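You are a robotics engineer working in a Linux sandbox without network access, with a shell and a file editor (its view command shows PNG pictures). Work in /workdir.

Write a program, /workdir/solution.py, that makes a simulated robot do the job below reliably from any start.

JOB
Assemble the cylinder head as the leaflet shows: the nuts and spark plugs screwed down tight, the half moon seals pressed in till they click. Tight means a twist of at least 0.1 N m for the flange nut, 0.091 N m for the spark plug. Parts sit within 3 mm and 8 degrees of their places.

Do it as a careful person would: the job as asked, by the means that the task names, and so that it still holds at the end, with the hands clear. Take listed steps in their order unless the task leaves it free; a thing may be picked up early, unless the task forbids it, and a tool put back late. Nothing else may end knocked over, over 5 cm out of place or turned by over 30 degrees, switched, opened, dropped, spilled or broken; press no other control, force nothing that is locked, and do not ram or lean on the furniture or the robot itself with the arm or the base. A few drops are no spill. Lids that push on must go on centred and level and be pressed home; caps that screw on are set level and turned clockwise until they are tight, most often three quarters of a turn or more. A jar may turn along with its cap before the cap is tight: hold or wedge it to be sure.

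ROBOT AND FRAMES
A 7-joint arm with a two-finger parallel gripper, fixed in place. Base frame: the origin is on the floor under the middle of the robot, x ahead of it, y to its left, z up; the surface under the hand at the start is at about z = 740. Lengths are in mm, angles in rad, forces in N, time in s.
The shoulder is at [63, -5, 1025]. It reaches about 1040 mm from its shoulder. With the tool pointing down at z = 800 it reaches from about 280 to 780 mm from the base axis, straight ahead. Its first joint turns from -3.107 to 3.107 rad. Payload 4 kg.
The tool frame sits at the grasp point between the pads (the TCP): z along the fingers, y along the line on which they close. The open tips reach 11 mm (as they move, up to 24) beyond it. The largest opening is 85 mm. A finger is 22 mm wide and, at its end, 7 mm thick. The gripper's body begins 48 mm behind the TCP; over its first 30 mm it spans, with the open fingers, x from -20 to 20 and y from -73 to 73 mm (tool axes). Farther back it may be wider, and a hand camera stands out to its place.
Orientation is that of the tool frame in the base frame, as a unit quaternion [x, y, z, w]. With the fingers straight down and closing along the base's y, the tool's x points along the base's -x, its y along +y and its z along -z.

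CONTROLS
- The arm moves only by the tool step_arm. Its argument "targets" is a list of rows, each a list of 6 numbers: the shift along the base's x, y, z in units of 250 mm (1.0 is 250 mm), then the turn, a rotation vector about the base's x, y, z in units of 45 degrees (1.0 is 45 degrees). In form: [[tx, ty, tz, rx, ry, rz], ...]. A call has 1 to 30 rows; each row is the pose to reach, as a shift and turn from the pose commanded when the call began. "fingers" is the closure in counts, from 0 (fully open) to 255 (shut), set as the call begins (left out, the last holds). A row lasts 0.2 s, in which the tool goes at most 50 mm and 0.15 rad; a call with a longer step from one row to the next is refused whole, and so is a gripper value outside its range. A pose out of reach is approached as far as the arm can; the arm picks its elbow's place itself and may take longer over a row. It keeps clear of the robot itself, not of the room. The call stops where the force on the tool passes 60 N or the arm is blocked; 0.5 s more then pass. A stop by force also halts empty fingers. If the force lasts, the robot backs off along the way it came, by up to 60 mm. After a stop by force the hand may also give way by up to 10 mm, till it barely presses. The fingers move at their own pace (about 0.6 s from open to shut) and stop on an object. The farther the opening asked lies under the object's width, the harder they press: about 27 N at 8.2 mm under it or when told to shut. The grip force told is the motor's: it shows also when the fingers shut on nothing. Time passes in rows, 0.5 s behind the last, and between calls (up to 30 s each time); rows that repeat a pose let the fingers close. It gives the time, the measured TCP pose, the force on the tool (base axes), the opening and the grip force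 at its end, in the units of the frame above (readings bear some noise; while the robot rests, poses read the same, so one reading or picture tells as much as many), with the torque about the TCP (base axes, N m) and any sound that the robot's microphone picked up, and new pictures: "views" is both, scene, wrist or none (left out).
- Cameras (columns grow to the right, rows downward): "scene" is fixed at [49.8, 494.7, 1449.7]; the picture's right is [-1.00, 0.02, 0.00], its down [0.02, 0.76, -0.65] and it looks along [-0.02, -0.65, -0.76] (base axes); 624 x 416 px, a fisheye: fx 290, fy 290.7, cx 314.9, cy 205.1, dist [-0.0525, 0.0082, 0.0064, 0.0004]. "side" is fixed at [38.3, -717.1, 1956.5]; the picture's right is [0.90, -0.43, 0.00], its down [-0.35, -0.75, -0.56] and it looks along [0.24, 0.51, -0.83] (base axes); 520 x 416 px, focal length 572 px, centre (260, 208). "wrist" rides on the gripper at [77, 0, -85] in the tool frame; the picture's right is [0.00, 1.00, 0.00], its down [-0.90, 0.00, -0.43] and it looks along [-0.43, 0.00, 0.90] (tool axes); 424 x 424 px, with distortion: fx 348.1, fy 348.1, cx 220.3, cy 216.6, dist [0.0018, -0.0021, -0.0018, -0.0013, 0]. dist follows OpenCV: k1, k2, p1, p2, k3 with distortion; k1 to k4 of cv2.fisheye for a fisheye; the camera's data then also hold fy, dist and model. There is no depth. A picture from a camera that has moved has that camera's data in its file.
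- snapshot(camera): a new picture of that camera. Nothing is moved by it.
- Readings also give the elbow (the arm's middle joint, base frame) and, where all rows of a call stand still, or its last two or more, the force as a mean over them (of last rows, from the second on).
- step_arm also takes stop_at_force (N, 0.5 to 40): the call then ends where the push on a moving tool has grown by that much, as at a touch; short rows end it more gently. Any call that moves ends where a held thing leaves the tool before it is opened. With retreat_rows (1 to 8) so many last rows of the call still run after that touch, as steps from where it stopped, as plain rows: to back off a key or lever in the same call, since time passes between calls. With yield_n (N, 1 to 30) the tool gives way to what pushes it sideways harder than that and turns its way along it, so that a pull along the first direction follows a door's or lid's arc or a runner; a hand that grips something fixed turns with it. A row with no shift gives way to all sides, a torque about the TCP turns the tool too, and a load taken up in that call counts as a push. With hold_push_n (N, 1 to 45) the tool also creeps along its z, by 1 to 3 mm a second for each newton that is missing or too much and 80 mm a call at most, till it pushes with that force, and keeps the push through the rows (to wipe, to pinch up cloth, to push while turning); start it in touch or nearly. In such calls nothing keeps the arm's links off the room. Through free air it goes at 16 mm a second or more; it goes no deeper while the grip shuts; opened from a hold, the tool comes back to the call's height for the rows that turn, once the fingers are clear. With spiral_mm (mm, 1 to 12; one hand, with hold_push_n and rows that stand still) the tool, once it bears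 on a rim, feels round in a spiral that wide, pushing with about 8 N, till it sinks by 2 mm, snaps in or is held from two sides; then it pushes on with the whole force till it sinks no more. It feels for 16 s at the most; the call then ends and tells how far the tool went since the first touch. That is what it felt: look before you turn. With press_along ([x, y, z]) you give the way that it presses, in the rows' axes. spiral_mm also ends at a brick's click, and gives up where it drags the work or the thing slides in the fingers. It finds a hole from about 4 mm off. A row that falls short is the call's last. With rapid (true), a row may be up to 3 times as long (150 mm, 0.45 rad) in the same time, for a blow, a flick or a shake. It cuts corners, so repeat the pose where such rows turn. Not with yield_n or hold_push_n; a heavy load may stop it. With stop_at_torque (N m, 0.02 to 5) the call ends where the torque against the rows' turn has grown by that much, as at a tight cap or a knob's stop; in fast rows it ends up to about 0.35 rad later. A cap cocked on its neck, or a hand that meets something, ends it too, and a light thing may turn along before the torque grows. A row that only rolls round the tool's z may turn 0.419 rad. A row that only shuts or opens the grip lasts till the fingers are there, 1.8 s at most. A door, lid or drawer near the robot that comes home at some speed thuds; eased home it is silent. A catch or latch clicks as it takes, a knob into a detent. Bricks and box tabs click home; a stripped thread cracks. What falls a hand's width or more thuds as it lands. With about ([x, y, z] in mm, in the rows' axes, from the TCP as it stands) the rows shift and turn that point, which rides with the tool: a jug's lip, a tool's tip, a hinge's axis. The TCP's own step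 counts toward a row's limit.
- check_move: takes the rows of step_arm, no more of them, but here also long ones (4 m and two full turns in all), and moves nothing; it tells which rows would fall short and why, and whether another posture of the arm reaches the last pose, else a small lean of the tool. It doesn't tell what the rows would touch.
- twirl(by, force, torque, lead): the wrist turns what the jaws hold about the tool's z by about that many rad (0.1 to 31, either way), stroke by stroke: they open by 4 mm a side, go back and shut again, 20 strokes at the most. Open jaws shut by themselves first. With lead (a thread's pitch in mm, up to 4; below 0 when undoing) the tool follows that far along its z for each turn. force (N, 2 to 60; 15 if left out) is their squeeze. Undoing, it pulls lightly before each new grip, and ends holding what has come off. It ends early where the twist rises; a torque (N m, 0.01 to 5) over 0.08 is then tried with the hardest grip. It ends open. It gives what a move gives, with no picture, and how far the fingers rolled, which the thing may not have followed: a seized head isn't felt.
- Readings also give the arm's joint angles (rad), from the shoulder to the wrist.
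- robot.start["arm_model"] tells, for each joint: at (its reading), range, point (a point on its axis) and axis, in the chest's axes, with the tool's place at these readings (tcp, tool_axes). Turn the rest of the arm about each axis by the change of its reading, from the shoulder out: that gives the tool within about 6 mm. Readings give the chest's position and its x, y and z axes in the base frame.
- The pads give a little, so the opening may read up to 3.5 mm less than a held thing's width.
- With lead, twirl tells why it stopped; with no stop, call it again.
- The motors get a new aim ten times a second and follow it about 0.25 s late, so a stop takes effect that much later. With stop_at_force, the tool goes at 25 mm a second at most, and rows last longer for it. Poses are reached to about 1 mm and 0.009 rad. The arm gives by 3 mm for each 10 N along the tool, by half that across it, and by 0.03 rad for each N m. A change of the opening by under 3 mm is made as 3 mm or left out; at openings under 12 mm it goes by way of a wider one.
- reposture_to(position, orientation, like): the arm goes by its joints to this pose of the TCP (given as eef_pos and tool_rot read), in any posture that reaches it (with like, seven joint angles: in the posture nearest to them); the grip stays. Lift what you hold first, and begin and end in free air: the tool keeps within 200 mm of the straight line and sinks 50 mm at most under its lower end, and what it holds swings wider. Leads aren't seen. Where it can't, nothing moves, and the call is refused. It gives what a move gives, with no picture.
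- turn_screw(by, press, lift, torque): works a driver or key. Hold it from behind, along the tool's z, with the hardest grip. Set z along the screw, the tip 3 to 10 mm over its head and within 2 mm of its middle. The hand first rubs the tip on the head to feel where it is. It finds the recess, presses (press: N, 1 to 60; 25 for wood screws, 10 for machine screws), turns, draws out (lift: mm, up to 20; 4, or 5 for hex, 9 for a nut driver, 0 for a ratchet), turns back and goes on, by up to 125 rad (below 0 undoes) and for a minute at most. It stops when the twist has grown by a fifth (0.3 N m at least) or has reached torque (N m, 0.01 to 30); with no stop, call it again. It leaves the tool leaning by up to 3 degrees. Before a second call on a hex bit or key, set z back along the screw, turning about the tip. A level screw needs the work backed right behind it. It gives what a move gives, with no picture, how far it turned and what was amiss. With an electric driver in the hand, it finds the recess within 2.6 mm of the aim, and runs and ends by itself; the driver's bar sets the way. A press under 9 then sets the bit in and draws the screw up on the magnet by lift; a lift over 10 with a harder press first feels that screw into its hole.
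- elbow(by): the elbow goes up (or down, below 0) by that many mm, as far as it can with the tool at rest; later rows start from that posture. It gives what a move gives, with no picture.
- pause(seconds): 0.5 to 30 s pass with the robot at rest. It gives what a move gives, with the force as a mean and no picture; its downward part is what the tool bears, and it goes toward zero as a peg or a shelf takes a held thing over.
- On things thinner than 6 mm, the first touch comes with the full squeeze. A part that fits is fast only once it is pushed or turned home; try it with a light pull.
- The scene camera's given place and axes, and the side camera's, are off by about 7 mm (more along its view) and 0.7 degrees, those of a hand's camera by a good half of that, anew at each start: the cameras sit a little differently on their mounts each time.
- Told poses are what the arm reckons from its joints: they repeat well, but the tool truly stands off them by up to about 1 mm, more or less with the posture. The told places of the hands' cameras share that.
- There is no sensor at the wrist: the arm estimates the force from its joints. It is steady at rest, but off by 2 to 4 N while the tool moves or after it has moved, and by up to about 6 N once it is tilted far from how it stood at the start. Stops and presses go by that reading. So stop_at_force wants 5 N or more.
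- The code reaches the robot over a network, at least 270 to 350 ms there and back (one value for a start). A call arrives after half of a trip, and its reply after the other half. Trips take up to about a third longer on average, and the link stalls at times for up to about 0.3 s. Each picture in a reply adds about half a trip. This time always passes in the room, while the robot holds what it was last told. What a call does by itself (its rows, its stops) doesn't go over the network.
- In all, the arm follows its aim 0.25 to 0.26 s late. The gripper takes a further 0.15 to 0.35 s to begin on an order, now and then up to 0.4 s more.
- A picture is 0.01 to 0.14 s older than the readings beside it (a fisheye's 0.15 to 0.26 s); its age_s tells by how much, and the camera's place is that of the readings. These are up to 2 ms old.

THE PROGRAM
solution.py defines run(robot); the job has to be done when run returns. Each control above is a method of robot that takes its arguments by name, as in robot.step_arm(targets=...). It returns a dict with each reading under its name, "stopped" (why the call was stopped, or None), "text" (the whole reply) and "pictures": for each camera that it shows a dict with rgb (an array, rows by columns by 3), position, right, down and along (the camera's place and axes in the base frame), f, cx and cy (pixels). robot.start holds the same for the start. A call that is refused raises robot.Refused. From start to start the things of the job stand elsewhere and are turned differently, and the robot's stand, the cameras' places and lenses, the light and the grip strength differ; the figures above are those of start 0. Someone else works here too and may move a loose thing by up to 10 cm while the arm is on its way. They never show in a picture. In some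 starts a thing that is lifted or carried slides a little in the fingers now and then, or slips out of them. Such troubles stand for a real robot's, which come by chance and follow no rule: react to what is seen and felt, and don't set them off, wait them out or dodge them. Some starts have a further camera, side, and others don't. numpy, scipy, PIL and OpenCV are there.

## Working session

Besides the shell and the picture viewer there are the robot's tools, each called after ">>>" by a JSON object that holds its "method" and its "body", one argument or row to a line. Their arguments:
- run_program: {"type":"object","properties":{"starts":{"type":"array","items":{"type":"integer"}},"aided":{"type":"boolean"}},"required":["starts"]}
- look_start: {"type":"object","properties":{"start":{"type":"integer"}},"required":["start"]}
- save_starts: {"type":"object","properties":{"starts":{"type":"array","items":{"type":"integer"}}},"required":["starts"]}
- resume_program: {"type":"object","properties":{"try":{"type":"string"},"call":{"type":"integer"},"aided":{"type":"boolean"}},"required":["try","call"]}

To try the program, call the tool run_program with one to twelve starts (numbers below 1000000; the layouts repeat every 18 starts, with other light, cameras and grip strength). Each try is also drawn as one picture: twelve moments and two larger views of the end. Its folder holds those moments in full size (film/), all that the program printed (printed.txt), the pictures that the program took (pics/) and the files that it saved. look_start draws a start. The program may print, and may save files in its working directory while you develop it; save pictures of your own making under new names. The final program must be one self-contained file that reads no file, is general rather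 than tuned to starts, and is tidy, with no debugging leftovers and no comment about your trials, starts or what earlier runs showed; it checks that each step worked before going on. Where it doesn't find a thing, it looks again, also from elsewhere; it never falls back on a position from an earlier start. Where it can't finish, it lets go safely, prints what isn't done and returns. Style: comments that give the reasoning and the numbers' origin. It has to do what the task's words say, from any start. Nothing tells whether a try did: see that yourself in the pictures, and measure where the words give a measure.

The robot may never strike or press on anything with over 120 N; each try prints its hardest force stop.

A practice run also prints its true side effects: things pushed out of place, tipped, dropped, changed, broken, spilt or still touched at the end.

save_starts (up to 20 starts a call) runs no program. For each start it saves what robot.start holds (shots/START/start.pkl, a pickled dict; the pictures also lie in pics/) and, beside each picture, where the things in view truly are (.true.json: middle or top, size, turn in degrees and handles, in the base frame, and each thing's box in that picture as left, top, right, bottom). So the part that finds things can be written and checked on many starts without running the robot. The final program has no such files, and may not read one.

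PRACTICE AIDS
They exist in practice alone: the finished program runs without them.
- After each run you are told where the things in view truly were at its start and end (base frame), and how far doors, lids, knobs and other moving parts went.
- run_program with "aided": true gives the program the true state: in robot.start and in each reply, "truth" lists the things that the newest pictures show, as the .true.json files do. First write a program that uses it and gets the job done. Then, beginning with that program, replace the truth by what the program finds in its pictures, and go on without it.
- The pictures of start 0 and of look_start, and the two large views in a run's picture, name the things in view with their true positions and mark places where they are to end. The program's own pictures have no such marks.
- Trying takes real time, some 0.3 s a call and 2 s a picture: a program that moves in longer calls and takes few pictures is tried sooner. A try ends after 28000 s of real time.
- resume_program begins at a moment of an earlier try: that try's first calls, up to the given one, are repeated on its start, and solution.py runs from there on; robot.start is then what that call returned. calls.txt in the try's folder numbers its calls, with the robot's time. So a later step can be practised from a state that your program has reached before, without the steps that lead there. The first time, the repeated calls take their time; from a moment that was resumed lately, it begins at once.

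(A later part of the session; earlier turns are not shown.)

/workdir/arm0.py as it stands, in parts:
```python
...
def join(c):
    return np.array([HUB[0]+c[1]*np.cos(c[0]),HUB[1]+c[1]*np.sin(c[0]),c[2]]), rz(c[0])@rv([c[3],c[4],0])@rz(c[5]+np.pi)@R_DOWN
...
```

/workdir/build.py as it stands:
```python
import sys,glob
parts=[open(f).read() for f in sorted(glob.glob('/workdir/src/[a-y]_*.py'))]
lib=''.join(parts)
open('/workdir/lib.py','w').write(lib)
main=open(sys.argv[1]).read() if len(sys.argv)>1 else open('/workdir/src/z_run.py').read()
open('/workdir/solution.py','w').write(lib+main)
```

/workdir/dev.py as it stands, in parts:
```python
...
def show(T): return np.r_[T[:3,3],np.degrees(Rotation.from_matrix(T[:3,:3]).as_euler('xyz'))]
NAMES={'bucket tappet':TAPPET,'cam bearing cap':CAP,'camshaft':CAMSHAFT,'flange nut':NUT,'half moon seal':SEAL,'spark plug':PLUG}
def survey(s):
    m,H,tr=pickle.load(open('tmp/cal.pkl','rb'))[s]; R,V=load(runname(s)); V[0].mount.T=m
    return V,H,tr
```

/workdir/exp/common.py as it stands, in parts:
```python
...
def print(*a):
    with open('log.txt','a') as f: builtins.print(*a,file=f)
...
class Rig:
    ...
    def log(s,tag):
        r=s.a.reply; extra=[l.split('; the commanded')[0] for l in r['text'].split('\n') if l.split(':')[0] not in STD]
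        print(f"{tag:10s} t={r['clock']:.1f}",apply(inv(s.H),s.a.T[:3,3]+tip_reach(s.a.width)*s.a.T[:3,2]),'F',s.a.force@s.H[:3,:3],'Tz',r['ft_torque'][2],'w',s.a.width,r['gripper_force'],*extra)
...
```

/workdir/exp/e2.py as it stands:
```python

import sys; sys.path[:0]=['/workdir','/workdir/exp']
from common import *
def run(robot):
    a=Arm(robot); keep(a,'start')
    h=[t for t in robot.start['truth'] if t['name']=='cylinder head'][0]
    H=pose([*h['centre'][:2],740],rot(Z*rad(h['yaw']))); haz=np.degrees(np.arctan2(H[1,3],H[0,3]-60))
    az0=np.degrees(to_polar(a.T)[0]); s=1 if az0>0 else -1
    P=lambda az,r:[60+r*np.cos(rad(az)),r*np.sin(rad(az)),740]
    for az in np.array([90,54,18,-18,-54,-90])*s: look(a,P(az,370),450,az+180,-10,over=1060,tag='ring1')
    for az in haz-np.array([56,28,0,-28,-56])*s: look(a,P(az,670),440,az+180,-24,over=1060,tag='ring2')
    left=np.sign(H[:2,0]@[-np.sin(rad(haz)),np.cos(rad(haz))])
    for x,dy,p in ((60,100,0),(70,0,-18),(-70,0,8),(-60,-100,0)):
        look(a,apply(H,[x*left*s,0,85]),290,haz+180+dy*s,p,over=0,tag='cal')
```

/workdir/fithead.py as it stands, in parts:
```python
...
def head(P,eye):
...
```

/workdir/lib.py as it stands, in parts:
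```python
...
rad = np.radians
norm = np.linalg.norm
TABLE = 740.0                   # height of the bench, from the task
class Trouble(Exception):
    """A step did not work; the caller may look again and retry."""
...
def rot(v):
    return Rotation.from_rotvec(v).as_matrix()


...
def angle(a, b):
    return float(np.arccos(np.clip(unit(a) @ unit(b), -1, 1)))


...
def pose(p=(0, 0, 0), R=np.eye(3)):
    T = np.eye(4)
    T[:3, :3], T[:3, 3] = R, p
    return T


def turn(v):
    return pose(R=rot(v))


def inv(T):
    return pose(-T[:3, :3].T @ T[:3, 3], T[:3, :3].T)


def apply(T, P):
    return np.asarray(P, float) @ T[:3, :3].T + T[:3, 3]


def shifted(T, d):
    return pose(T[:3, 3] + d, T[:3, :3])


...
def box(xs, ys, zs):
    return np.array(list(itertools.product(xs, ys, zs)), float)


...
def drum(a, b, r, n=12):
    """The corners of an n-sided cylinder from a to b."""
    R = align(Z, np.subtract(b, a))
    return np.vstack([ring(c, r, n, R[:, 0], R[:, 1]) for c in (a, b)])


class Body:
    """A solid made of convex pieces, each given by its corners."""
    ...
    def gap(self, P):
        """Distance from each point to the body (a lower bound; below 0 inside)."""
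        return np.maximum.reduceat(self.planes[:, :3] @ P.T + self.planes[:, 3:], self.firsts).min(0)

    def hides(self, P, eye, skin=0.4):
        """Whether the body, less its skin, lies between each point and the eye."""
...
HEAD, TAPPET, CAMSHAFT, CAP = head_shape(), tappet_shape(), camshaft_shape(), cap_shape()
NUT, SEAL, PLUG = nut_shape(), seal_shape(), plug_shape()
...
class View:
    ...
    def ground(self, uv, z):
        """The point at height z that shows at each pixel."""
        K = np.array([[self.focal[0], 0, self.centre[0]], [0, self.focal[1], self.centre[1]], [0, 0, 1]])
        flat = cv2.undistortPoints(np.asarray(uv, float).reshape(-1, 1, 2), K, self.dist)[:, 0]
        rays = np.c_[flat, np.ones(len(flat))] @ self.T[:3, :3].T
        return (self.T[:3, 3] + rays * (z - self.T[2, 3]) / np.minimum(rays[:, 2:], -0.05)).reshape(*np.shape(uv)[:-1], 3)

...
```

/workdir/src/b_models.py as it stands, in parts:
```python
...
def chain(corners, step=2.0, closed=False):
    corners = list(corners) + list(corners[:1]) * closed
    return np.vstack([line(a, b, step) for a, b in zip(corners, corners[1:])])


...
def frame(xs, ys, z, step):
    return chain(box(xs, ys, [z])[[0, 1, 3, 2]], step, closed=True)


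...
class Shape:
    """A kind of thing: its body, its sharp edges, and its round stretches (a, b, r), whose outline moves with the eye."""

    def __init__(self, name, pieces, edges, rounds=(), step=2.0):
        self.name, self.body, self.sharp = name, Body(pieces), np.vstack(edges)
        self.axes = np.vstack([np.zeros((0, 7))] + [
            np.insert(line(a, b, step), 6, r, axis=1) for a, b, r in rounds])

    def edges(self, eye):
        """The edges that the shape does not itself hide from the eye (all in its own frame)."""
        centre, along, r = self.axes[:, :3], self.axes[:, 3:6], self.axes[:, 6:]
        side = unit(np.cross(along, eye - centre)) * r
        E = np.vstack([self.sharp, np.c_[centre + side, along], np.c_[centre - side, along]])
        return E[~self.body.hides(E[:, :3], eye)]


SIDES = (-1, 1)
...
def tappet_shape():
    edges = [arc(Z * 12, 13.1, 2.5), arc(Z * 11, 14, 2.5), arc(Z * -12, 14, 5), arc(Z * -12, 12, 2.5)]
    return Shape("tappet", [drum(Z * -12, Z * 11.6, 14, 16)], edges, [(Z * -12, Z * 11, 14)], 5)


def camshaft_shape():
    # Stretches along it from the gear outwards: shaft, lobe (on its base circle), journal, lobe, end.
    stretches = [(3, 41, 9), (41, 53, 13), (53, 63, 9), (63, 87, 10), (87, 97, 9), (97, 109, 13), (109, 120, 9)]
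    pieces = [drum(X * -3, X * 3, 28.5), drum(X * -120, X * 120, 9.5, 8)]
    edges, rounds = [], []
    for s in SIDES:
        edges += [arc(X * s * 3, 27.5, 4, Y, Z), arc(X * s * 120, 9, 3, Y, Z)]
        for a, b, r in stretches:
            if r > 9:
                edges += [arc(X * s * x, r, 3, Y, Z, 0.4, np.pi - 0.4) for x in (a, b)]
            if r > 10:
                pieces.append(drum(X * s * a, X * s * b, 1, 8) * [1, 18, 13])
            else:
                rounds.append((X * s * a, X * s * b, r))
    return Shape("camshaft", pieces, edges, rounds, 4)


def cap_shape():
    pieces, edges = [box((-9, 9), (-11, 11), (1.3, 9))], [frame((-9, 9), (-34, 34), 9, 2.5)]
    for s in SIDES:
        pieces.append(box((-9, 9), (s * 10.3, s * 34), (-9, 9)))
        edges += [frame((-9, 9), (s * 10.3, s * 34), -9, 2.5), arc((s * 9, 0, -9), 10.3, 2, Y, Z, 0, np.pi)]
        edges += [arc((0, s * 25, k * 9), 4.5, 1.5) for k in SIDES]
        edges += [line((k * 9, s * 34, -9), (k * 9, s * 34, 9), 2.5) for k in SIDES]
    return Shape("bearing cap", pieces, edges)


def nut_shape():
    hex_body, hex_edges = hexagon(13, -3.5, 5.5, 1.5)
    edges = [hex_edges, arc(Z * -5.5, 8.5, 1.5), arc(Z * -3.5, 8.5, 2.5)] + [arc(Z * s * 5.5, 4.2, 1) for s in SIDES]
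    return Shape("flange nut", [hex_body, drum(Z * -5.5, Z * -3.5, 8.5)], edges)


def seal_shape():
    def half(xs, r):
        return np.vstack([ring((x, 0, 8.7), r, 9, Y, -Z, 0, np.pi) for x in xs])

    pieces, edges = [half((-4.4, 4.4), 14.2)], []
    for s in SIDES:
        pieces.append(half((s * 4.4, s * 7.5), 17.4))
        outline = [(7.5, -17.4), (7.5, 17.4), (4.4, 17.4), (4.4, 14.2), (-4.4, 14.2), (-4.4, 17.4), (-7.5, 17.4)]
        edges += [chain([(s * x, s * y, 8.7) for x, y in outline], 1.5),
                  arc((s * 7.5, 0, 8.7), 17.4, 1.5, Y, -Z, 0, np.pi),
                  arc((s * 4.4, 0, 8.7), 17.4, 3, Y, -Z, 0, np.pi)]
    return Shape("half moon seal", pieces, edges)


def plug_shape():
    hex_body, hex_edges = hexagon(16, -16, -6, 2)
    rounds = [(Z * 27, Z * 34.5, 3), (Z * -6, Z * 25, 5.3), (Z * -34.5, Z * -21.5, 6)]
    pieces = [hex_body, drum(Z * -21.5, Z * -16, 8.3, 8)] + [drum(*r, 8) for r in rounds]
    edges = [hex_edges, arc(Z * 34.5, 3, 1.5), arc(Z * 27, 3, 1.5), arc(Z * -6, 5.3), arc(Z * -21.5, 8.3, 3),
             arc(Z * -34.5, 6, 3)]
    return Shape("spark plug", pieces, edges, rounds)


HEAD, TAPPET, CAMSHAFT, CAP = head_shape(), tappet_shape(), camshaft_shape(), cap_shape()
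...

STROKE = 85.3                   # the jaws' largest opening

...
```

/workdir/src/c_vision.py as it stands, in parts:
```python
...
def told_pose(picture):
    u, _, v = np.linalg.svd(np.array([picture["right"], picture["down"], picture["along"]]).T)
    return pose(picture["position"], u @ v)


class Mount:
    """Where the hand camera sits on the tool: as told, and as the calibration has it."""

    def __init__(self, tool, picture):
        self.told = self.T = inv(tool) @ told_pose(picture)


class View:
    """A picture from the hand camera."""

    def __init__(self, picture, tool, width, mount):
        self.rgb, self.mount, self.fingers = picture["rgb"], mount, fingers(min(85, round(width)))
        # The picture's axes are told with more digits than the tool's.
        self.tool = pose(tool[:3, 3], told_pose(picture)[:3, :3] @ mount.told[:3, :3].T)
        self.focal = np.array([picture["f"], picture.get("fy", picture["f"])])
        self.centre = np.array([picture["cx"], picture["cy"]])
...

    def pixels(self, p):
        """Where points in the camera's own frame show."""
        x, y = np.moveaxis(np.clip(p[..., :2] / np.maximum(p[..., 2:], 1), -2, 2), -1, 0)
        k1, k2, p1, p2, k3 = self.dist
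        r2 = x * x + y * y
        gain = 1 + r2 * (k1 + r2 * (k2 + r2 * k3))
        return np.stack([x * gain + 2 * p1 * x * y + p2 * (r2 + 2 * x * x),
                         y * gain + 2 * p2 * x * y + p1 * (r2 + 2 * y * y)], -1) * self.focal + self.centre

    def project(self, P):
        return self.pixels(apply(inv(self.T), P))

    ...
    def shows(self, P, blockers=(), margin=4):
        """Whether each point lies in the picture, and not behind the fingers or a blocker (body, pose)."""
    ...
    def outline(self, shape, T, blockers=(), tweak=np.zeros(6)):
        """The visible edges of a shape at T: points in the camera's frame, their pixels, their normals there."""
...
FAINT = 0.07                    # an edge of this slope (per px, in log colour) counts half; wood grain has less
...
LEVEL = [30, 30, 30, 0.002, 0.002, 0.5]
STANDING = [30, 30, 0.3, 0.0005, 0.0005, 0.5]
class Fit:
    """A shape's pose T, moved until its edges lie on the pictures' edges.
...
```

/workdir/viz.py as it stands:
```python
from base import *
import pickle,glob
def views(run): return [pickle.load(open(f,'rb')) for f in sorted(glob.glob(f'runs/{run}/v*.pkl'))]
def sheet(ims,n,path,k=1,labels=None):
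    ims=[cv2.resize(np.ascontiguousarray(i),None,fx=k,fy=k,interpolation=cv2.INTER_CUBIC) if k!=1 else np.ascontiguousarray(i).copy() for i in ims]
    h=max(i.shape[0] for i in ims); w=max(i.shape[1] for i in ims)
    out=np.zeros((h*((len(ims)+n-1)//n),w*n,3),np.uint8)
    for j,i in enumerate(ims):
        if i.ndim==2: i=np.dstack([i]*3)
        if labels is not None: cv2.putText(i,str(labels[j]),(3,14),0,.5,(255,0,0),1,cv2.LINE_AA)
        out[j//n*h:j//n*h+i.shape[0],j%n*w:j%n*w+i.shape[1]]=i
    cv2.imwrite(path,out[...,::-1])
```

View /workdir/tmp/a.png

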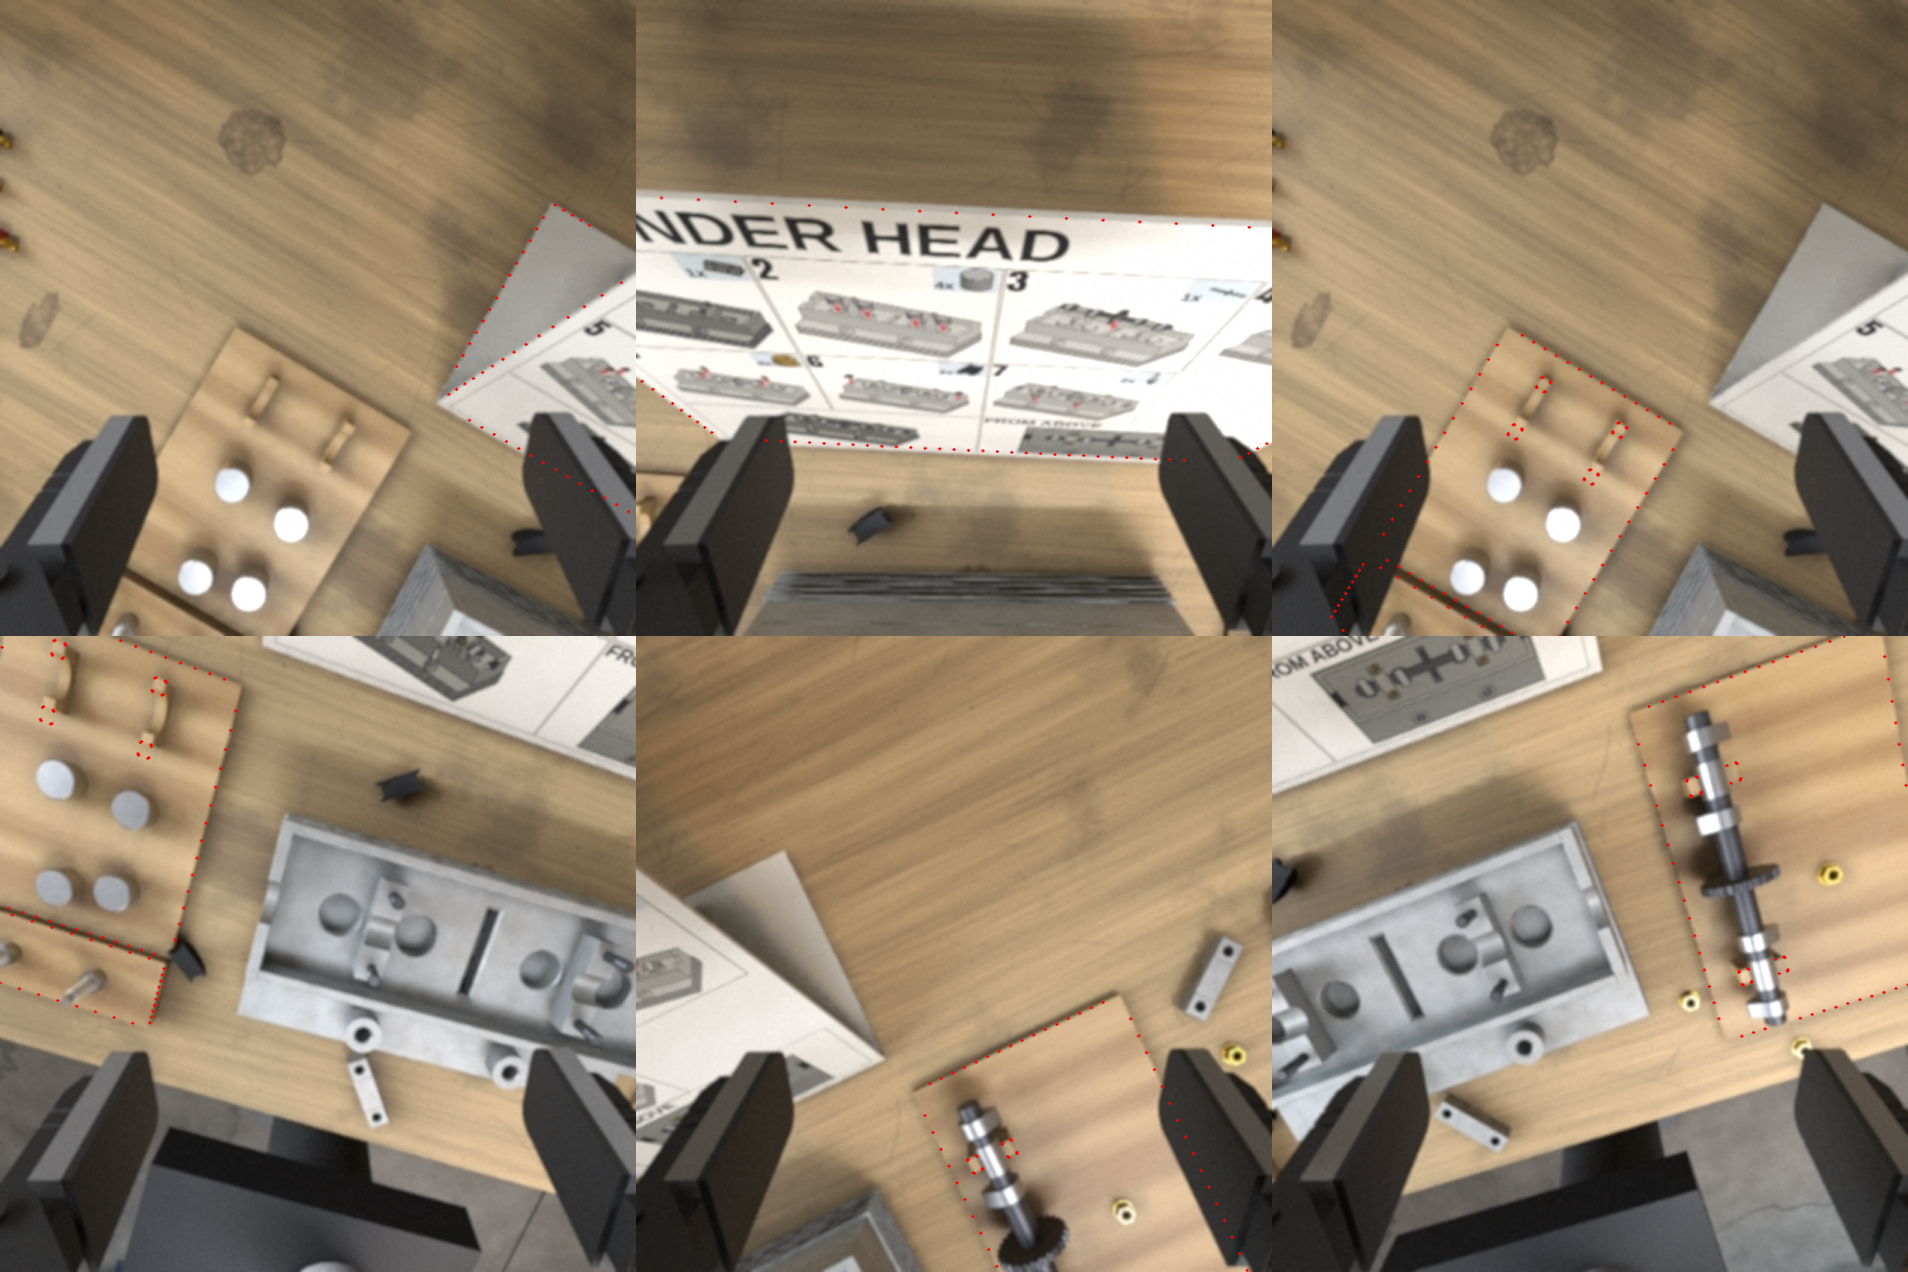

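```bash
cd /workdir && python - <<'E'
s=open('src/b_models.py').read()
s=s.replace('''    """A kind of thing: its body, its sharp edges, and its round stretches (a, b, r), whose outline moves with the eye."""

    def __init__(self, name, pieces, edges, rounds=(), step=2.0):
        self.name, self.body, self.sharp = name, Body(pieces), np.vstack(edges)
''','''    """A kind of thing: its body, its sharp edges, and its round stretches (a, b, r), whose outline moves with the eye.

    rests lists the ways it can lie, each as a tilt (rotation vector) and the turn after which it looks the same
    (both in degrees); colour is how it stands out from the wood."""

    def __init__(self, name, pieces, edges, rounds=(), step=2.0, rests=(((0, 0, 0), 360),), colour="grey"):
        self.name, self.body, self.sharp, self.colour = name, Body(pieces), np.vstack(edges), colour
        self.rests = [(rot(rad(tilt)), rad(period)) for tilt, period in rests]
''')
s=s.replace('''[(Z * -12, Z * 11, 14)], 5)''','''[(Z * -12, Z * 11, 14)], 5,
                 rests=[(X * 0, 1), (X * 180, 1), (X * 90, 360)])''')
s=s.replace('''Shape("camshaft", pieces, edges, rounds, 4)''','''Shape("camshaft", pieces, edges, rounds, 4, rests=[(X * 0, 180)])''')
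s=s.replace('''Shape("bearing cap", pieces, edges)''','''Shape("bearing cap", pieces, edges, rests=[(X * 0, 180), (Y * 90, 360), (Y * 180, 180), (X * 11, 360)])''')
s=s.replace('''drum(Z * -5.5, Z * -3.5, 8.5)], edges)''','''drum(Z * -5.5, Z * -3.5, 8.5)], edges, colour="brass",
                 rests=[(X * 0, 60), (X * 180, 60), (X * 100, 360), (X * 40, 360)])''')
s=s.replace('''Shape("half moon seal", pieces, edges)''','''Shape("half moon seal", pieces, edges, colour="black",
                 rests=[(X * 0, 180), (X * 180, 180), (Y * 90, 360), (X * 20, 360), (X * 40, 360), (X * 65, 360)])''')
s=s.replace('''Shape("spark plug", pieces, edges, rounds)''','''Shape("spark plug", pieces, edges, rounds, rests=[(X * 0, 60), (X * 92, 360)])''')
s=s.replace('''STROKE = 85.3 ''','''# The leaflet leans back from its front edge on a foot plate. The boards lie under the parts at the start:
# one with a block for the plugs and two cradles, one with two saddles for the camshaft.
LEAFLET = Shape("leaflet", [np.vstack([box((-210, 210), (-2, 191), (0, 4)), box((-210, 210), (147, 153), [266])])],
                [frame((-210, 210), (-1, 191), 3, 12),
                 chain([(-210, 0, 4), (-210, 148, 265), (210, 148, 265), (210, 0, 4)], 12)])
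PLUG_BOARD = Shape("plugs' board", [box((-85, 85), (-140, 140), (0, 9)), box((-85, 85), (-140, -80), (0, 21))]
                   + [box((s * 31, s * 39), (76, 124), (0, 28)) for s in SIDES],
                   [frame((-85, 85), (-80, 140), 8, 8), frame((-85, 85), (-140, -80), 21, 8)])
CAM_BOARD = Shape("camshaft's board", [box((-140, 140), (-150, 40), (0, 9))]
                  + [box((s * 69, s * 81), (-19, 19), (0, 41)) for s in SIDES],
                  [frame((-140, 140), (-149.5, 40), 8, 8)])

STROKE = 85.3 ''')
open('src/b_models.py','w').write(s)

s=open('src/c_vision.py').read()
s=s.replace('''class Mount:
    """Where the hand camera sits on the tool: as told, and as the calibration has it."""

    def __init__(self, tool, picture):
        self.told = self.T = inv(tool) @ told_pose(picture)
''','''class Mount:
    """The hand camera: where it sits on the tool, as told and as calibrated, and how warm the bench looks to it."""

    def __init__(self, tool, picture):
        self.told = self.T = inv(tool) @ told_pose(picture)
        self.wood = None

    def learn_wood(self, views):
        """The wood is the warmer of the two big classes of pixels; the other is all that is grey."""
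        warmth = np.concatenate([view.tints[0][view.rgb[..., 0] > 60][::7] for view in views])
        split = np.median(warmth)
        for _ in range(20):
            split = (np.median(warmth[warmth >= split]) + np.median(warmth[warmth <= split])) / 2
        self.wood = np.median(warmth[warmth >= split])
''')
s=s.replace('''    def pixels(self, p):''','''    @functools.cached_property
    def tints(self):
        """Warmth (red over blue), yellowness and brightness, as logarithms; the first two ignore shadows."""
        r, g, b = np.log(cv2.GaussianBlur(self.rgb.astype(np.float32), (0, 0), 0.8) + 6).transpose(2, 0, 1)
        return r - b, 2 * g - r - b, g

    @functools.cached_property
    def colours(self):
        """From 0 to 1, how much each pixel is wood, and how much greyer, blacker or more like brass than the wood near it.

        Grey things are 0.3 to 0.6 less warm than the wood, brass is 0.3 to 0.7 yellower, rubber 0.7 and more darker."""
        wood = (abs(self.tints[0] - self.mount.wood) < 0.2).astype(np.float32)
        share = cv2.blur(wood, (91, 91)) + 0.01
        warm, yellow, bright = (tint - (cv2.blur(tint * wood, (91, 91)) + 0.01 * usual) / share for tint, usual in zip(
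            self.tints, (self.mount.wood, np.median(self.tints[1]), np.median(self.tints[2]))))
        grey = np.clip(-warm / 0.2 - 0.5, 0, 1)
        return {"wood": wood, "grey": grey, "brass": np.clip(yellow / 0.2 - 0.5, 0, 1) * np.clip(warm / 0.2 + 1, 0, 1),
                "black": np.clip(-bright / 0.4 - 1, 0, 1) * np.maximum(grey, np.clip(-bright / 0.4 - 3, 0, 1))}

    @functools.cached_property
    def edge_maps(self):
        """For 8 directions of the normal, how clear an edge each pixel has (0 to 255)."""
        gx, gy = (cv2.Sobel(self.image, -1, dx, 1 - dx, scale=1 / 8) for dx in (1, 0))
        a, b = (gx * gx - gy * gy).sum(2), 2 * (gx * gy).sum(2)
        across = [np.maximum(a * np.cos(t) + b * np.sin(t), 0) for t in np.arange(8) * np.pi / 4]
        return np.stack([255 * g / (g + FAINT ** 2) for g in across], -1).astype(np.uint8)

    def silhouette(self, things):
        """The pixels that the things (body, pose) cover."""
        mask = np.zeros(self.rgb.shape[:2], np.uint8)
        for body, T in things:
            for corners in body.pieces:
                p = apply(inv(self.T) @ T, corners)
                p = p[p[:, 2] > 5]
                if len(p) > 2:
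                    uv = np.clip(p[:, :2] / p[:, 2:] * self.focal + self.centre, -2e4, 2e4)
                    cv2.fillConvexPoly(mask, cv2.convexHull((uv * 8).astype(np.int32)), 1, shift=3)
        return mask

    def scale(self, p):
        """Pixels per mm at a point."""
        return self.focal[0] / max(apply(inv(self.T), p)[2], 30)

    def pixels(self, p):''')
s+='''def grow(mask, px):
    n = 2 * int(round(px)) + 1
    return cv2.dilate(mask, cv2.getStructuringElement(cv2.MORPH_ELLIPSE, (n, n)))


def search(shape, views, turns, spots, slack, blockers=()):
    """For each turn, the spot where the shape's lowest point should go for its edges to meet most edges.

    Edges count within slack mm. Returns (score, pose) for each turn."""
    middle = spots.mean(0)
    maps = [cv2.GaussianBlur(grow(view.edge_maps, 0.6 * slack * view.scale(middle)), (0, 0),
                             0.5 * slack * view.scale(middle)) for view in views]
    results = []
    for R in turns:
        lift = -Z * (shape.body.points @ R[2]).min()
        total, count = np.zeros(len(spots)), 0
        for view, edges in zip(views, maps):
            _, uv, normals = view.outline(shape, pose(middle + lift, R), blockers)
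            shifts = view.project(spots + lift) - view.project(middle + lift)
            u, v = (np.clip((uv[:, None, i] + shifts[:, i] + 0.5).astype(int), 0, view.size[i] - 1) for i in (0, 1))
            bins = np.round(np.arctan2(normals[:, 1], normals[:, 0]) * 8 / np.pi).astype(int) % 8
            total += edges[v, u, bins[:, None]].sum(0)
            count += len(uv)
        results.append((total.max() / 255 / (count + 10), pose(spots[total.argmax()] + lift, R)))
    return results


def colour_overlap(shape, T, views, blockers=()):
    """How much of the shape's silhouette has its colour, and how much of that colour close by lies within it."""
    area = inside = around = 1e-6
    for view in views:
        mask = view.silhouette([(shape.body, T)])
        halo = grow(mask, 5 * view.scale(T[:3, 3])) - grow(mask, 1)
        free = 1 - grow(view.silhouette([(view.fingers, view.tool), *blockers]), 2)
        colour = view.colours[shape.colour] * free
        area, inside, around = area + (mask * free).sum(), inside + (colour * mask).sum(), around + (colour * halo).sum()
    return inside / area, inside / (inside + around)


'''
open('src/c_vision.py','w').write(s)
E
cat > src/e_scene.py <<'E'
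# ---------------------------------------------------------------- the bench

class Thing:
    def __init__(self, shape, T, merit=1.0):
        self.shape, self.T, self.merit = shape, T, merit

    @property
    def at(self):
        return self.T[:3, 3]

    @property
    def solid(self):
        return self.shape.body, self.T


def solids(things):
    return [thing.solid for thing in things]


def grid(centre, radius, step, heights):
    """Spots within a radius round the centre, at each height."""
    t = np.arange(-(radius // step), radius // step + 1) * step
    return np.array([(centre[0] + x, centre[1] + y, z) for x in t for y in t for z in heights
                     if np.hypot(x, y) <= radius])


def best_views(views, p, count, blockers=()):
    """The nearest views that show the point."""
    seeing = [view for view in views if view.shows(np.array([p]), blockers, 8)[0]]
    return sorted(seeing, key=lambda view: norm(view.T[:3, 3] - p))[:count]


class Plan:
    """The survey's pictures as one map of the bench from above, in cells of 4 mm."""

    CELL, CORNER, SIZE = 4.0, np.array([-500.0, -1100.0]), (400, 550)

    def __init__(self, views):
        self.views = views
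        self.cells = np.moveaxis(np.indices(self.SIZE), 0, -1) * self.CELL + self.CORNER
        wood = cv2.morphologyEx((self.layer("wood", TABLE) > 0.7).astype(np.uint8), cv2.MORPH_OPEN, np.ones((3, 3)))
        _, labels, stats, _ = cv2.connectedComponentsWithStats(wood)
        big = 1 + np.flatnonzero(stats[1:, cv2.CC_STAT_AREA] >= 0.2 * stats[1:, cv2.CC_STAT_AREA].max(initial=0))
        if not len(big):
            raise Trouble("the bench is not in sight")
        self.edges = ConvexHull(self.cells[np.isin(labels, big)]).equations      # a bench top is convex

    def layer(self, colour, z):
        """The share of the views in which each cell, taken at height z, has the colour (nan where none shows it)."""
        total, count = np.zeros(self.SIZE), np.zeros(self.SIZE)
        for view in self.views:
            uv = view.project(np.dstack([self.cells, np.full(self.SIZE, z)])).astype(np.float32)
            free = cv2.remap(1 - grow(view.silhouette([(view.fingers, view.tool)]), 8), uv, None, cv2.INTER_NEAREST)
            total += free * cv2.remap(view.colours[colour], uv, None, cv2.INTER_LINEAR)
            count += free
        return total / np.where(count, count, np.nan)

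    def inside(self, P):
        """How far each point lies within the bench's edge."""
        return -(P[..., :2] @ self.edges[:, :2].T + self.edges[:, 2]).max(-1)

    def rectangles(self, length, width, z, count, taken=()):
        """The poses of the grey patches on the bench, taken at height z, that are most like such a rectangle."""
        grey = np.nan_to_num(self.layer("grey", z) - 0.5) * (self.inside(self.cells) > 0)
        for body, T in taken:
            spots = apply(inv(T), np.dstack([self.cells, np.full(self.SIZE, TABLE + 10)]).reshape(-1, 3))
            grey[body.gap(spots).reshape(self.SIZE) < 10] = -0.5
        yaws = np.arange(36) * np.pi / 36
        n = int((np.hypot(length, width) / 2 + 30) / self.CELL)
        x, y = (np.indices((2 * n + 1,) * 2) - n) * self.CELL
        scores = []
        for yaw in yaws:
            out = np.maximum(abs(x * np.cos(yaw) + y * np.sin(yaw)) - length / 2,
                             abs(y * np.cos(yaw) - x * np.sin(yaw)) - width / 2)
            core, halo = out < 0, (out > 5) & (out < 30)
            scores.append(cv2.filter2D(grey, -1, core / core.sum() - 0.5 * halo / halo.sum(),
                                       borderType=cv2.BORDER_CONSTANT))
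        best, turn_of = np.max(scores, 0), np.argmax(scores, 0)
        for _ in range(count):
            cell = np.unravel_index(best.argmax(), self.SIZE)
            yield pose((*self.cells[cell], TABLE), rot(Z * yaws[turn_of[cell]]))
            best[norm(self.cells - self.cells[cell], axis=2) < 70] = -1


def locate(shape, views, guesses, radius, swing, slack, spread=STANDING, blockers=()):
    """The best fit of a big thing near any of the guessed poses, within a radius and a swing either way."""
    fits = []
    for T in guesses:
        near = [view for view in views if view.shows(apply(T, shape.sharp[::5, :3]), blockers).mean() > 0.15]
        if near:
            step = 2 * slack / shape.body.radius
            turns = [rot(Z * yaw) @ T[:3, :3] for yaw in np.arange(-(swing // step), swing // step + 1) * step]
            spots = grid(T[:3, 3], radius, 1.5 * slack, [apply(T, shape.body.points)[:, 2].min()])
            _, T = max(search(shape, near, turns, spots, slack, blockers), key=lambda found: found[0])
            fits.append(Fit(shape, T, near, spread, (8, 6, 4, 3, 2, 2), blockers))
    return max(fits, key=lambda fit: fit.match * min(fit.seen, 100), default=None)


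E
python build.py exp/e2.py; cat > t6.py <<'E'
from dev import *
out={}
for s in range(18):
    V,H,tr=survey(s); m=V[0].mount; cal=m.T; m.T=m.told; S=V[1:12]; m.learn_wood(S); t0=time.time()
    P=Plan(S); flip=turn(Z*np.pi)
    G=[T@F@pose([0,23.5,0]) for T in P.rectangles(316,150,TABLE+70,3) for F in (np.eye(4),flip)]
    f=locate(HEAD,S,G,30,.15,4); e=show(inv(H)@f.T)[[0,1,5]]; t1=time.time()
    m.T=cal; P=Plan(S); blk=[(HEAD.body,H)]
    G=[T@F@pose([0,-95,0]) for T in P.rectangles(420,190,TABLE+3,2,blk) for F in (np.eye(4),flip)]
    l=locate(LEAFLET,S,G,70,.2,4,blockers=blk); blk.append((LEAFLET.body,l.T)); t2=time.time()
    G=[shifted(T,Z*41) for T in P.rectangles(240,22,TABLE+43,3,blk)]
    c=locate(CAMSHAFT,S,G,20,.1,2,LEVEL,blk); C=[t for t in tr if t['name']=='camshaft'][0]
    C=pose(C['centre'],rot(Z*rad(C['yaw'])))
    print(s,round(m.wood,2),'head',e,round(f.match,2),'leaf',show(inv(C)@l.T)[[0,1,5]].round(),round(l.match,2),l.seen,'cam',show(inv(C)@c.T)[[0,1,2,5]],round(c.match,2),np.round([t1-t0,t2-t1,time.time()-t2],1))
    out[s]=(l.T,c.T)
pickle.dump(out,open('tmp/big.pkl','wb'))
E
python t6.py
```

```text
0 0.46 head [ 1.37 -0.45  0.12] 0.78 leaf [183. 201. -88.] 0.86 54 cam [ 0.27  0.63 -0.69  0.08] 0.72 [3.  2.4 1.9]
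1 0.6 head [-4.75  4.52 -0.41] 0.62 leaf [365. 253.  93.] 0.76 85 cam [ 0.64  0.69 -1.75  0.08] 0.61 [2.2 1.6 1.3]
2 0.39 head [ 3.37  1.05 -0.05] 0.77 leaf [367. 272.  87.] 0.93 63 cam [-0.08  0.95 -1.48  0.14] 0.78 [3.  2.4 2. ]
3 0.49 head [ 0.95 -3.76  0.15] 0.66 leaf [179. 220. -90.] 0.82 72 cam [-0.18 -1.03 -1.54  0.25] 0.62 [2.2 2.2 2. ]
4 0.71 head [-0.72 -4.9   0.06] 0.64 leaf [357. 226.  89.] 0.86 102 cam [  0.06   0.09  -1.61 180.  ] 0.59 [2.6 2.2 1.4]
5 0.42 head [ 3.65  2.28 -0.62] 0.71 leaf [168. 211. -91.] 0.89 136 cam [ 0.29 -0.98 -0.62  0.12] 0.71 [2.6 2.  1.3]
6 0.45 head [ 3.79 -1.8  -0.26] 0.66 leaf [361. 250.  92.] 0.81 95 cam [ 0.73  0.31 -1.48 -0.14] 0.6 [2.1 2.2 1.6]
7 0.48 head [-0.71 -1.34  0.05] 0.76 leaf [184. 202. -83.] 0.85 92 cam [ 0.53 -1.23 -0.75  0.14] 0.67 [2.4 1.9 1.3]
8 0.49 head [-2.64  3.84 -0.43] 0.67 leaf [364. 259.  88.] 0.78 77 cam [ 0.6  -0.69 -1.43 -0.14] 0.65 [2.1 2.3 1.9]
9 0.42 head [1.36 0.86 0.22] 0.6 leaf [175. 261. -90.] 0.79 72 cam [ 0.26  0.48 -1.89  0.1 ] 0.58 [2.2 1.9 1.6]
10 0.56 head [-0.96  1.91 -0.19] 0.69 leaf [365. 245.  92.] 0.75 81 cam [ 0.63 -0.23 -1.04 -0.  ] 0.68 [1.9 1.9 1.3]
11 0.53 head [-0.67 -3.19 -0.09] 0.63 leaf [369. 225.  87.] 0.83 75 cam [ 0.8  -0.95 -2.3  -0.19] 0.58 [2.1 1.6 1.2]
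12 0.46 head [-2.74 -0.33  0.11] 0.72 leaf [374. 289.  92.] 0.94 65 cam [ 1.02 -0.56 -1.07 -0.17] 0.67 [2.7 2.  1.2]
13 0.44 head [-3.46  2.32  0.15] 0.76 leaf [198. 293. -90.] 0.87 41 cam [-0.08  0.71 -0.97  0.22] 0.68 [1.7 1.6 1.3]
14 0.56 head [ 1.24 -0.22  0.13] 0.74 leaf [391. 244.  88.] 0.78 104 cam [ 0.09 -1.68 -1.06  0.5 ] 0.67 [2.1 2.3 1.4]
15 0.58 head [-3.42 -7.6  -0.29] 0.76 leaf [381. 275.  89.] 0.94 67 cam [-1.2  -0.57 -0.98 -0.11] 0.66 [1.9 1.7 1.8]
16 0.41 head [-2.31 -1.62  0.49] 0.74 leaf [354. 253.  89.] 0.89 72 cam [ 0.18 -1.47 -1.5  -0.3 ] 0.66 [2.3 1.8 1.3]
17 0.43 head [1.53 3.96 0.14] 0.74 leaf [370. 209.  89.] 0.65 55 cam [ 0.44  0.63 -1.5   0.11] 0.7 [1.7 1.7 1.3]
```

```bash
cd /workdir && cat >> src/e_scene.py <<'E'
HALF_TURN = turn(Z * np.pi)
SMALL = {"grey": (TAPPET, CAP, PLUG, SEAL), "brass": (NUT,)}    # the parts that a blob of each colour may be
FILL = {TAPPET: 0.5, CAP: 0.5, PLUG: 0.3, SEAL: 0.8, NUT: 0.6}  # metal mirrors the wood, except where it faces up
SURE = 0.25                     # the least merit (edges found x colour matched) at which a part counts as seen


def in_the_way(blockers, views, centre, radius):
    """Those blockers that hide anything near the centre in one of the views."""
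    P = centre + box(*[(-radius, 0, radius)] * 2, (0, radius))
    return [(body, T) for body, T in blockers
            if any(body.hides(apply(inv(T), P), apply(inv(T), view.T[:3, 3])).any() for view in views)]


def judge(shape, T, views, spread, blockers, reach=(4, 3, 2, 2)):
    """A part fitted from the pose T, with its merit."""
    fit = Fit(shape, T, views, spread, reach, blockers)
    fill, cover = colour_overlap(shape, fit.T, views, blockers)
    return Thing(shape, fit.T, fit.match * min(1, fit.seen / 30) * min(1, fill / FILL[shape]) * cover)


class Scene:
    """What is known to be on the bench."""

    def __init__(self, plan, head):
        self.plan, self.head = plan, head
        self.furniture, self.loose = [], []
        self.fitted = []            # (shape, pose in the head's frame)

    def assembly(self):
        return [self.head] + [Thing(shape, self.head.T @ T) for shape, T in self.fitted]

    def things(self, but=()):
        return [thing for thing in self.assembly() + self.furniture + self.loose if thing not in but]

    def find_furniture(self, views):
        """The leaflet, which faces the head, and the camshaft on its board."""
        guesses = [T if (T[:3, 3] - self.head.at) @ T[:3, 1] > 0 else T @ HALF_TURN
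                   for T in self.plan.rectangles(420, 190, TABLE + 3, 2, solids(self.things()))]
        leaflet = locate(LEAFLET, views, [T @ pose(Y * -95) for T in guesses], 70, 0.2, 4,
                         blockers=solids(self.things()))
        if leaflet and leaflet.match > 0.4:
            self.furniture.append(Thing(LEAFLET, leaflet.T, leaflet.match))
        guesses = [shifted(T, Z * 41) for T in self.plan.rectangles(240, 22, TABLE + 43, 3, solids(self.things()))]
        shaft = locate(CAMSHAFT, views, guesses, 20, 0.1, 2, LEVEL, solids(self.things()))
        if shaft and shaft.match > 0.4:
            self.loose.append(Thing(CAMSHAFT, shaft.T, shaft.match))
            self.find_board(CAM_BOARD, views, shaft.at, shaft.T[:3, 0], np.zeros(3))

    def find_board(self, shape, views, at, along, offset):
        """A board, from the parts in its holders: their middle is at offset on it, and they lie along its x."""
        T = pose((*at[:2], TABLE), rot(Z * np.arctan2(along[1], along[0])))
        fit = locate(shape, views, [T @ side @ pose(-offset) for side in (np.eye(4), HALF_TURN)], 6, 0.04, 1.5,
                     blockers=solids(self.things()))
        if fit:
            self.furniture.append(Thing(shape, fit.T, fit.match))

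    def blobs(self, view):
        """The patches in a picture that could be a part and that no known thing explains: (size, colour, pixel)."""
        known = [thing for thing in self.things() if thing.shape not in (PLUG_BOARD, CAM_BOARD)]
        hidden = grow(view.silhouette(solids(known)), 4) | grow(view.silhouette([(view.fingers, view.tool)]), 6)
        pixels = np.moveaxis(np.indices(hidden.shape)[::-1, ::4, ::4], 0, -1) + 1.5
        inside = self.plan.inside(view.ground(pixels, TABLE)).astype(np.float32)
        free = (cv2.resize(inside, hidden.shape[::-1]) > 3) & (hidden == 0)
        for colour in SMALL:
            mask = ((view.colours[colour] > 0.5) & free).astype(np.uint8)
            mask = cv2.morphologyEx(cv2.morphologyEx(mask, cv2.MORPH_CLOSE, np.ones((3, 3))), cv2.MORPH_OPEN, np.ones((3, 3)))
            _, _, stats, centres = cv2.connectedComponentsWithStats(mask)
            for area, uv in zip(stats[1:, cv2.CC_STAT_AREA], centres[1:]):
                at = view.ground(uv, TABLE + 15)
                # From the top of a plug's terminal to two caps that touch; the parts lie round the head.
                if 30 < area / view.scale(at) ** 2 < 4000 and norm(at - self.head.at) < 700:
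                    yield area, colour, uv

    def identify(self, shape, views, source, uv):
        """The best fit of a part of that shape to the blob at uv in the source view."""
        at = source.ground(uv, TABLE + 15)
        everything = solids(self.things())
        views = [source] + best_views([view for view in views if view is not source], at, 2, everything[:1])
        blockers = in_the_way(everything, views, at, shape.body.radius)
        slack = 0.3 + shape.body.radius / 20
        found = []
        for tilt, period in shape.rests:
            heights = shape.body.points @ tilt[2]
            # The blob is mostly the part's top. It lies on the bench or on a board.
            spots = np.vstack([grid(source.ground(uv, z + 0.75 * np.ptp(heights)), 0.5 * shape.body.radius,
                                    1.5 * slack, [z]) for z in (TABLE, TABLE + 9)])
            turns = [rot(Z * yaw) @ tilt for yaw in np.arange(0, period - 0.01, 2.4 * slack / shape.body.radius)]
            found += sorted(search(shape, views, turns, spots, slack, blockers), key=lambda f: -f[0])[:2]
        found = sorted(found, key=lambda f: -f[0])[:6]
        return max((judge(shape, T, views, [5, 5, 3, 0.08, 0.08, 0.3], blockers) for _, T in found),
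                   key=lambda thing: thing.merit)

    def scan(self, views):
        """Adds the parts that these pictures show and that are not known yet."""
        new, tried = [], []
        for _, colour, uv, view in sorted(((*blob, view) for view in views for blob in self.blobs(view)),
                                          key=lambda blob: -blob[0]):
            at = view.ground(uv, TABLE + 15)
            if grow(view.silhouette(solids(new)), 3)[int(uv[1]), int(uv[0])] or sum(norm(at - p) < 12 for p in tried) > 1:
                continue
            tried.append(at)
            best = max((self.identify(shape, views, view, uv) for shape in SMALL[colour]), key=lambda t: t.merit)
            if DEBUG: DEBUG.append((colour, at, best))
            if best.merit > SURE and all(norm(best.at - thing.at) > 11 for thing in self.loose):
                self.loose.append(best)
                new.append(best)
        return new


DEBUG = []
E
python build.py exp/e2.py; cat > t7.py <<'E'
from dev import *
import sys,lib
def one(s):
    V,H,tr=survey(s); m=V[0].mount; S=V[1:12]; m.learn_wood(S); t0=time.time()
    sc=Scene(Plan(S),Thing(HEAD,H)); sc.find_furniture(S); lib.DEBUG[:]=[0]; t1=time.time()
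    sc.scan(V[1:]); o=f'{s} t={t1-t0:.0f},{time.time()-t1:.0f} '
    C=[t for t in tr if t['name']=='camshaft'][0]; C=pose(C['centre'],rot(Z*rad(C['yaw'])))
    o+=' '.join(f'{t.shape.name[:4]}{show(inv(C)@t.T)[[0,1,5]].round()}{t.merit:.2f}' for t in sc.furniture)+'\n  '
    used=set()
    for t in tr:
        sh=NAMES.get(t['name'])
        if sh in(None,CAMSHAFT): continue
        k=min(sc.loose,key=lambda k:norm(k.at-t['centre'])); d=norm(k.at-t['centre'])
        if d>12: o+=f"\n  MISS {t['name']} {t['centre']} {t['tilt']} "+str([(b.shape.name,round(b.merit,2)) for c,at,b in lib.DEBUG[1:] if norm((at-t['centre'])[:2])<25])+'\n  '; continue
        used.add(k); tilt=np.degrees(angle(k.T[:3,2],Z))
        o+=f"{sh.name.split()[-1][0]}{k.merit*100:.0f}"+(f"(!{k.shape.name})" if k.shape is not sh else '')+(f"(d{d:.0f})" if d>3 else '')+(f"(tilt{tilt:.0f}/{t['tilt']})" if abs(tilt-t['tilt'])>10 else '')+' '
    o+=' '.join(f'\n  EXTRA {k.shape.name} {k.at.round()} {k.merit:.2f}' for k in sc.loose if k not in used and k.shape is not CAMSHAFT)
    rej=[b.merit for c,at,b in lib.DEBUG[1:] if b.merit<=SURE]
    return o+f' rej{len(rej)} max{max(rej,default=0):.2f}'
if __name__=='__main__':
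    from multiprocessing import Pool
    cv2.setNumThreads(1)
    for o in Pool(2).imap(one,[int(a) for a in sys.argv[1:]] or range(18)): print(o)
E
OMP_NUM_THREADS=1 OPENBLAS_NUM_THREADS=1 python t7.py
```

```text
multiprocessing.pool.RemoteTraceback: 
"""
Traceback (most recent call last):
  File "/workdir/t7.py", line 5, in one
    sc=Scene(Plan(S),Thing(HEAD,H)); sc.find_furniture(S); lib.DEBUG[:]=[0]; t1=time.time()
                                     ~~~~~~~~~~~~~~~~~^^^
  File "/workdir/lib.py", line 830, in find_furniture
    self.find_board(CAM_BOARD, views, shaft.at, shaft.T[:3, 0], np.zeros(3))
                                      ^^^^^^^^
AttributeError: 'Fit' object has no attribute 'at'
"""

The above exception was the direct cause of the following exception:

Traceback (most recent call last):
  File "/workdir/t7.py", line 23, in <module>
    for o in Pool(2).imap(one,[int(a) for a in sys.argv[1:]] or range(18)): print(o)
             ~~~~~~~~~~~~^^^^^^^^^^^^^^^^^^^^^^^^^^^^^^^^^^^^^^^^^^^^^^^^^
AttributeError: 'Fit' object has no attribute 'at'
```

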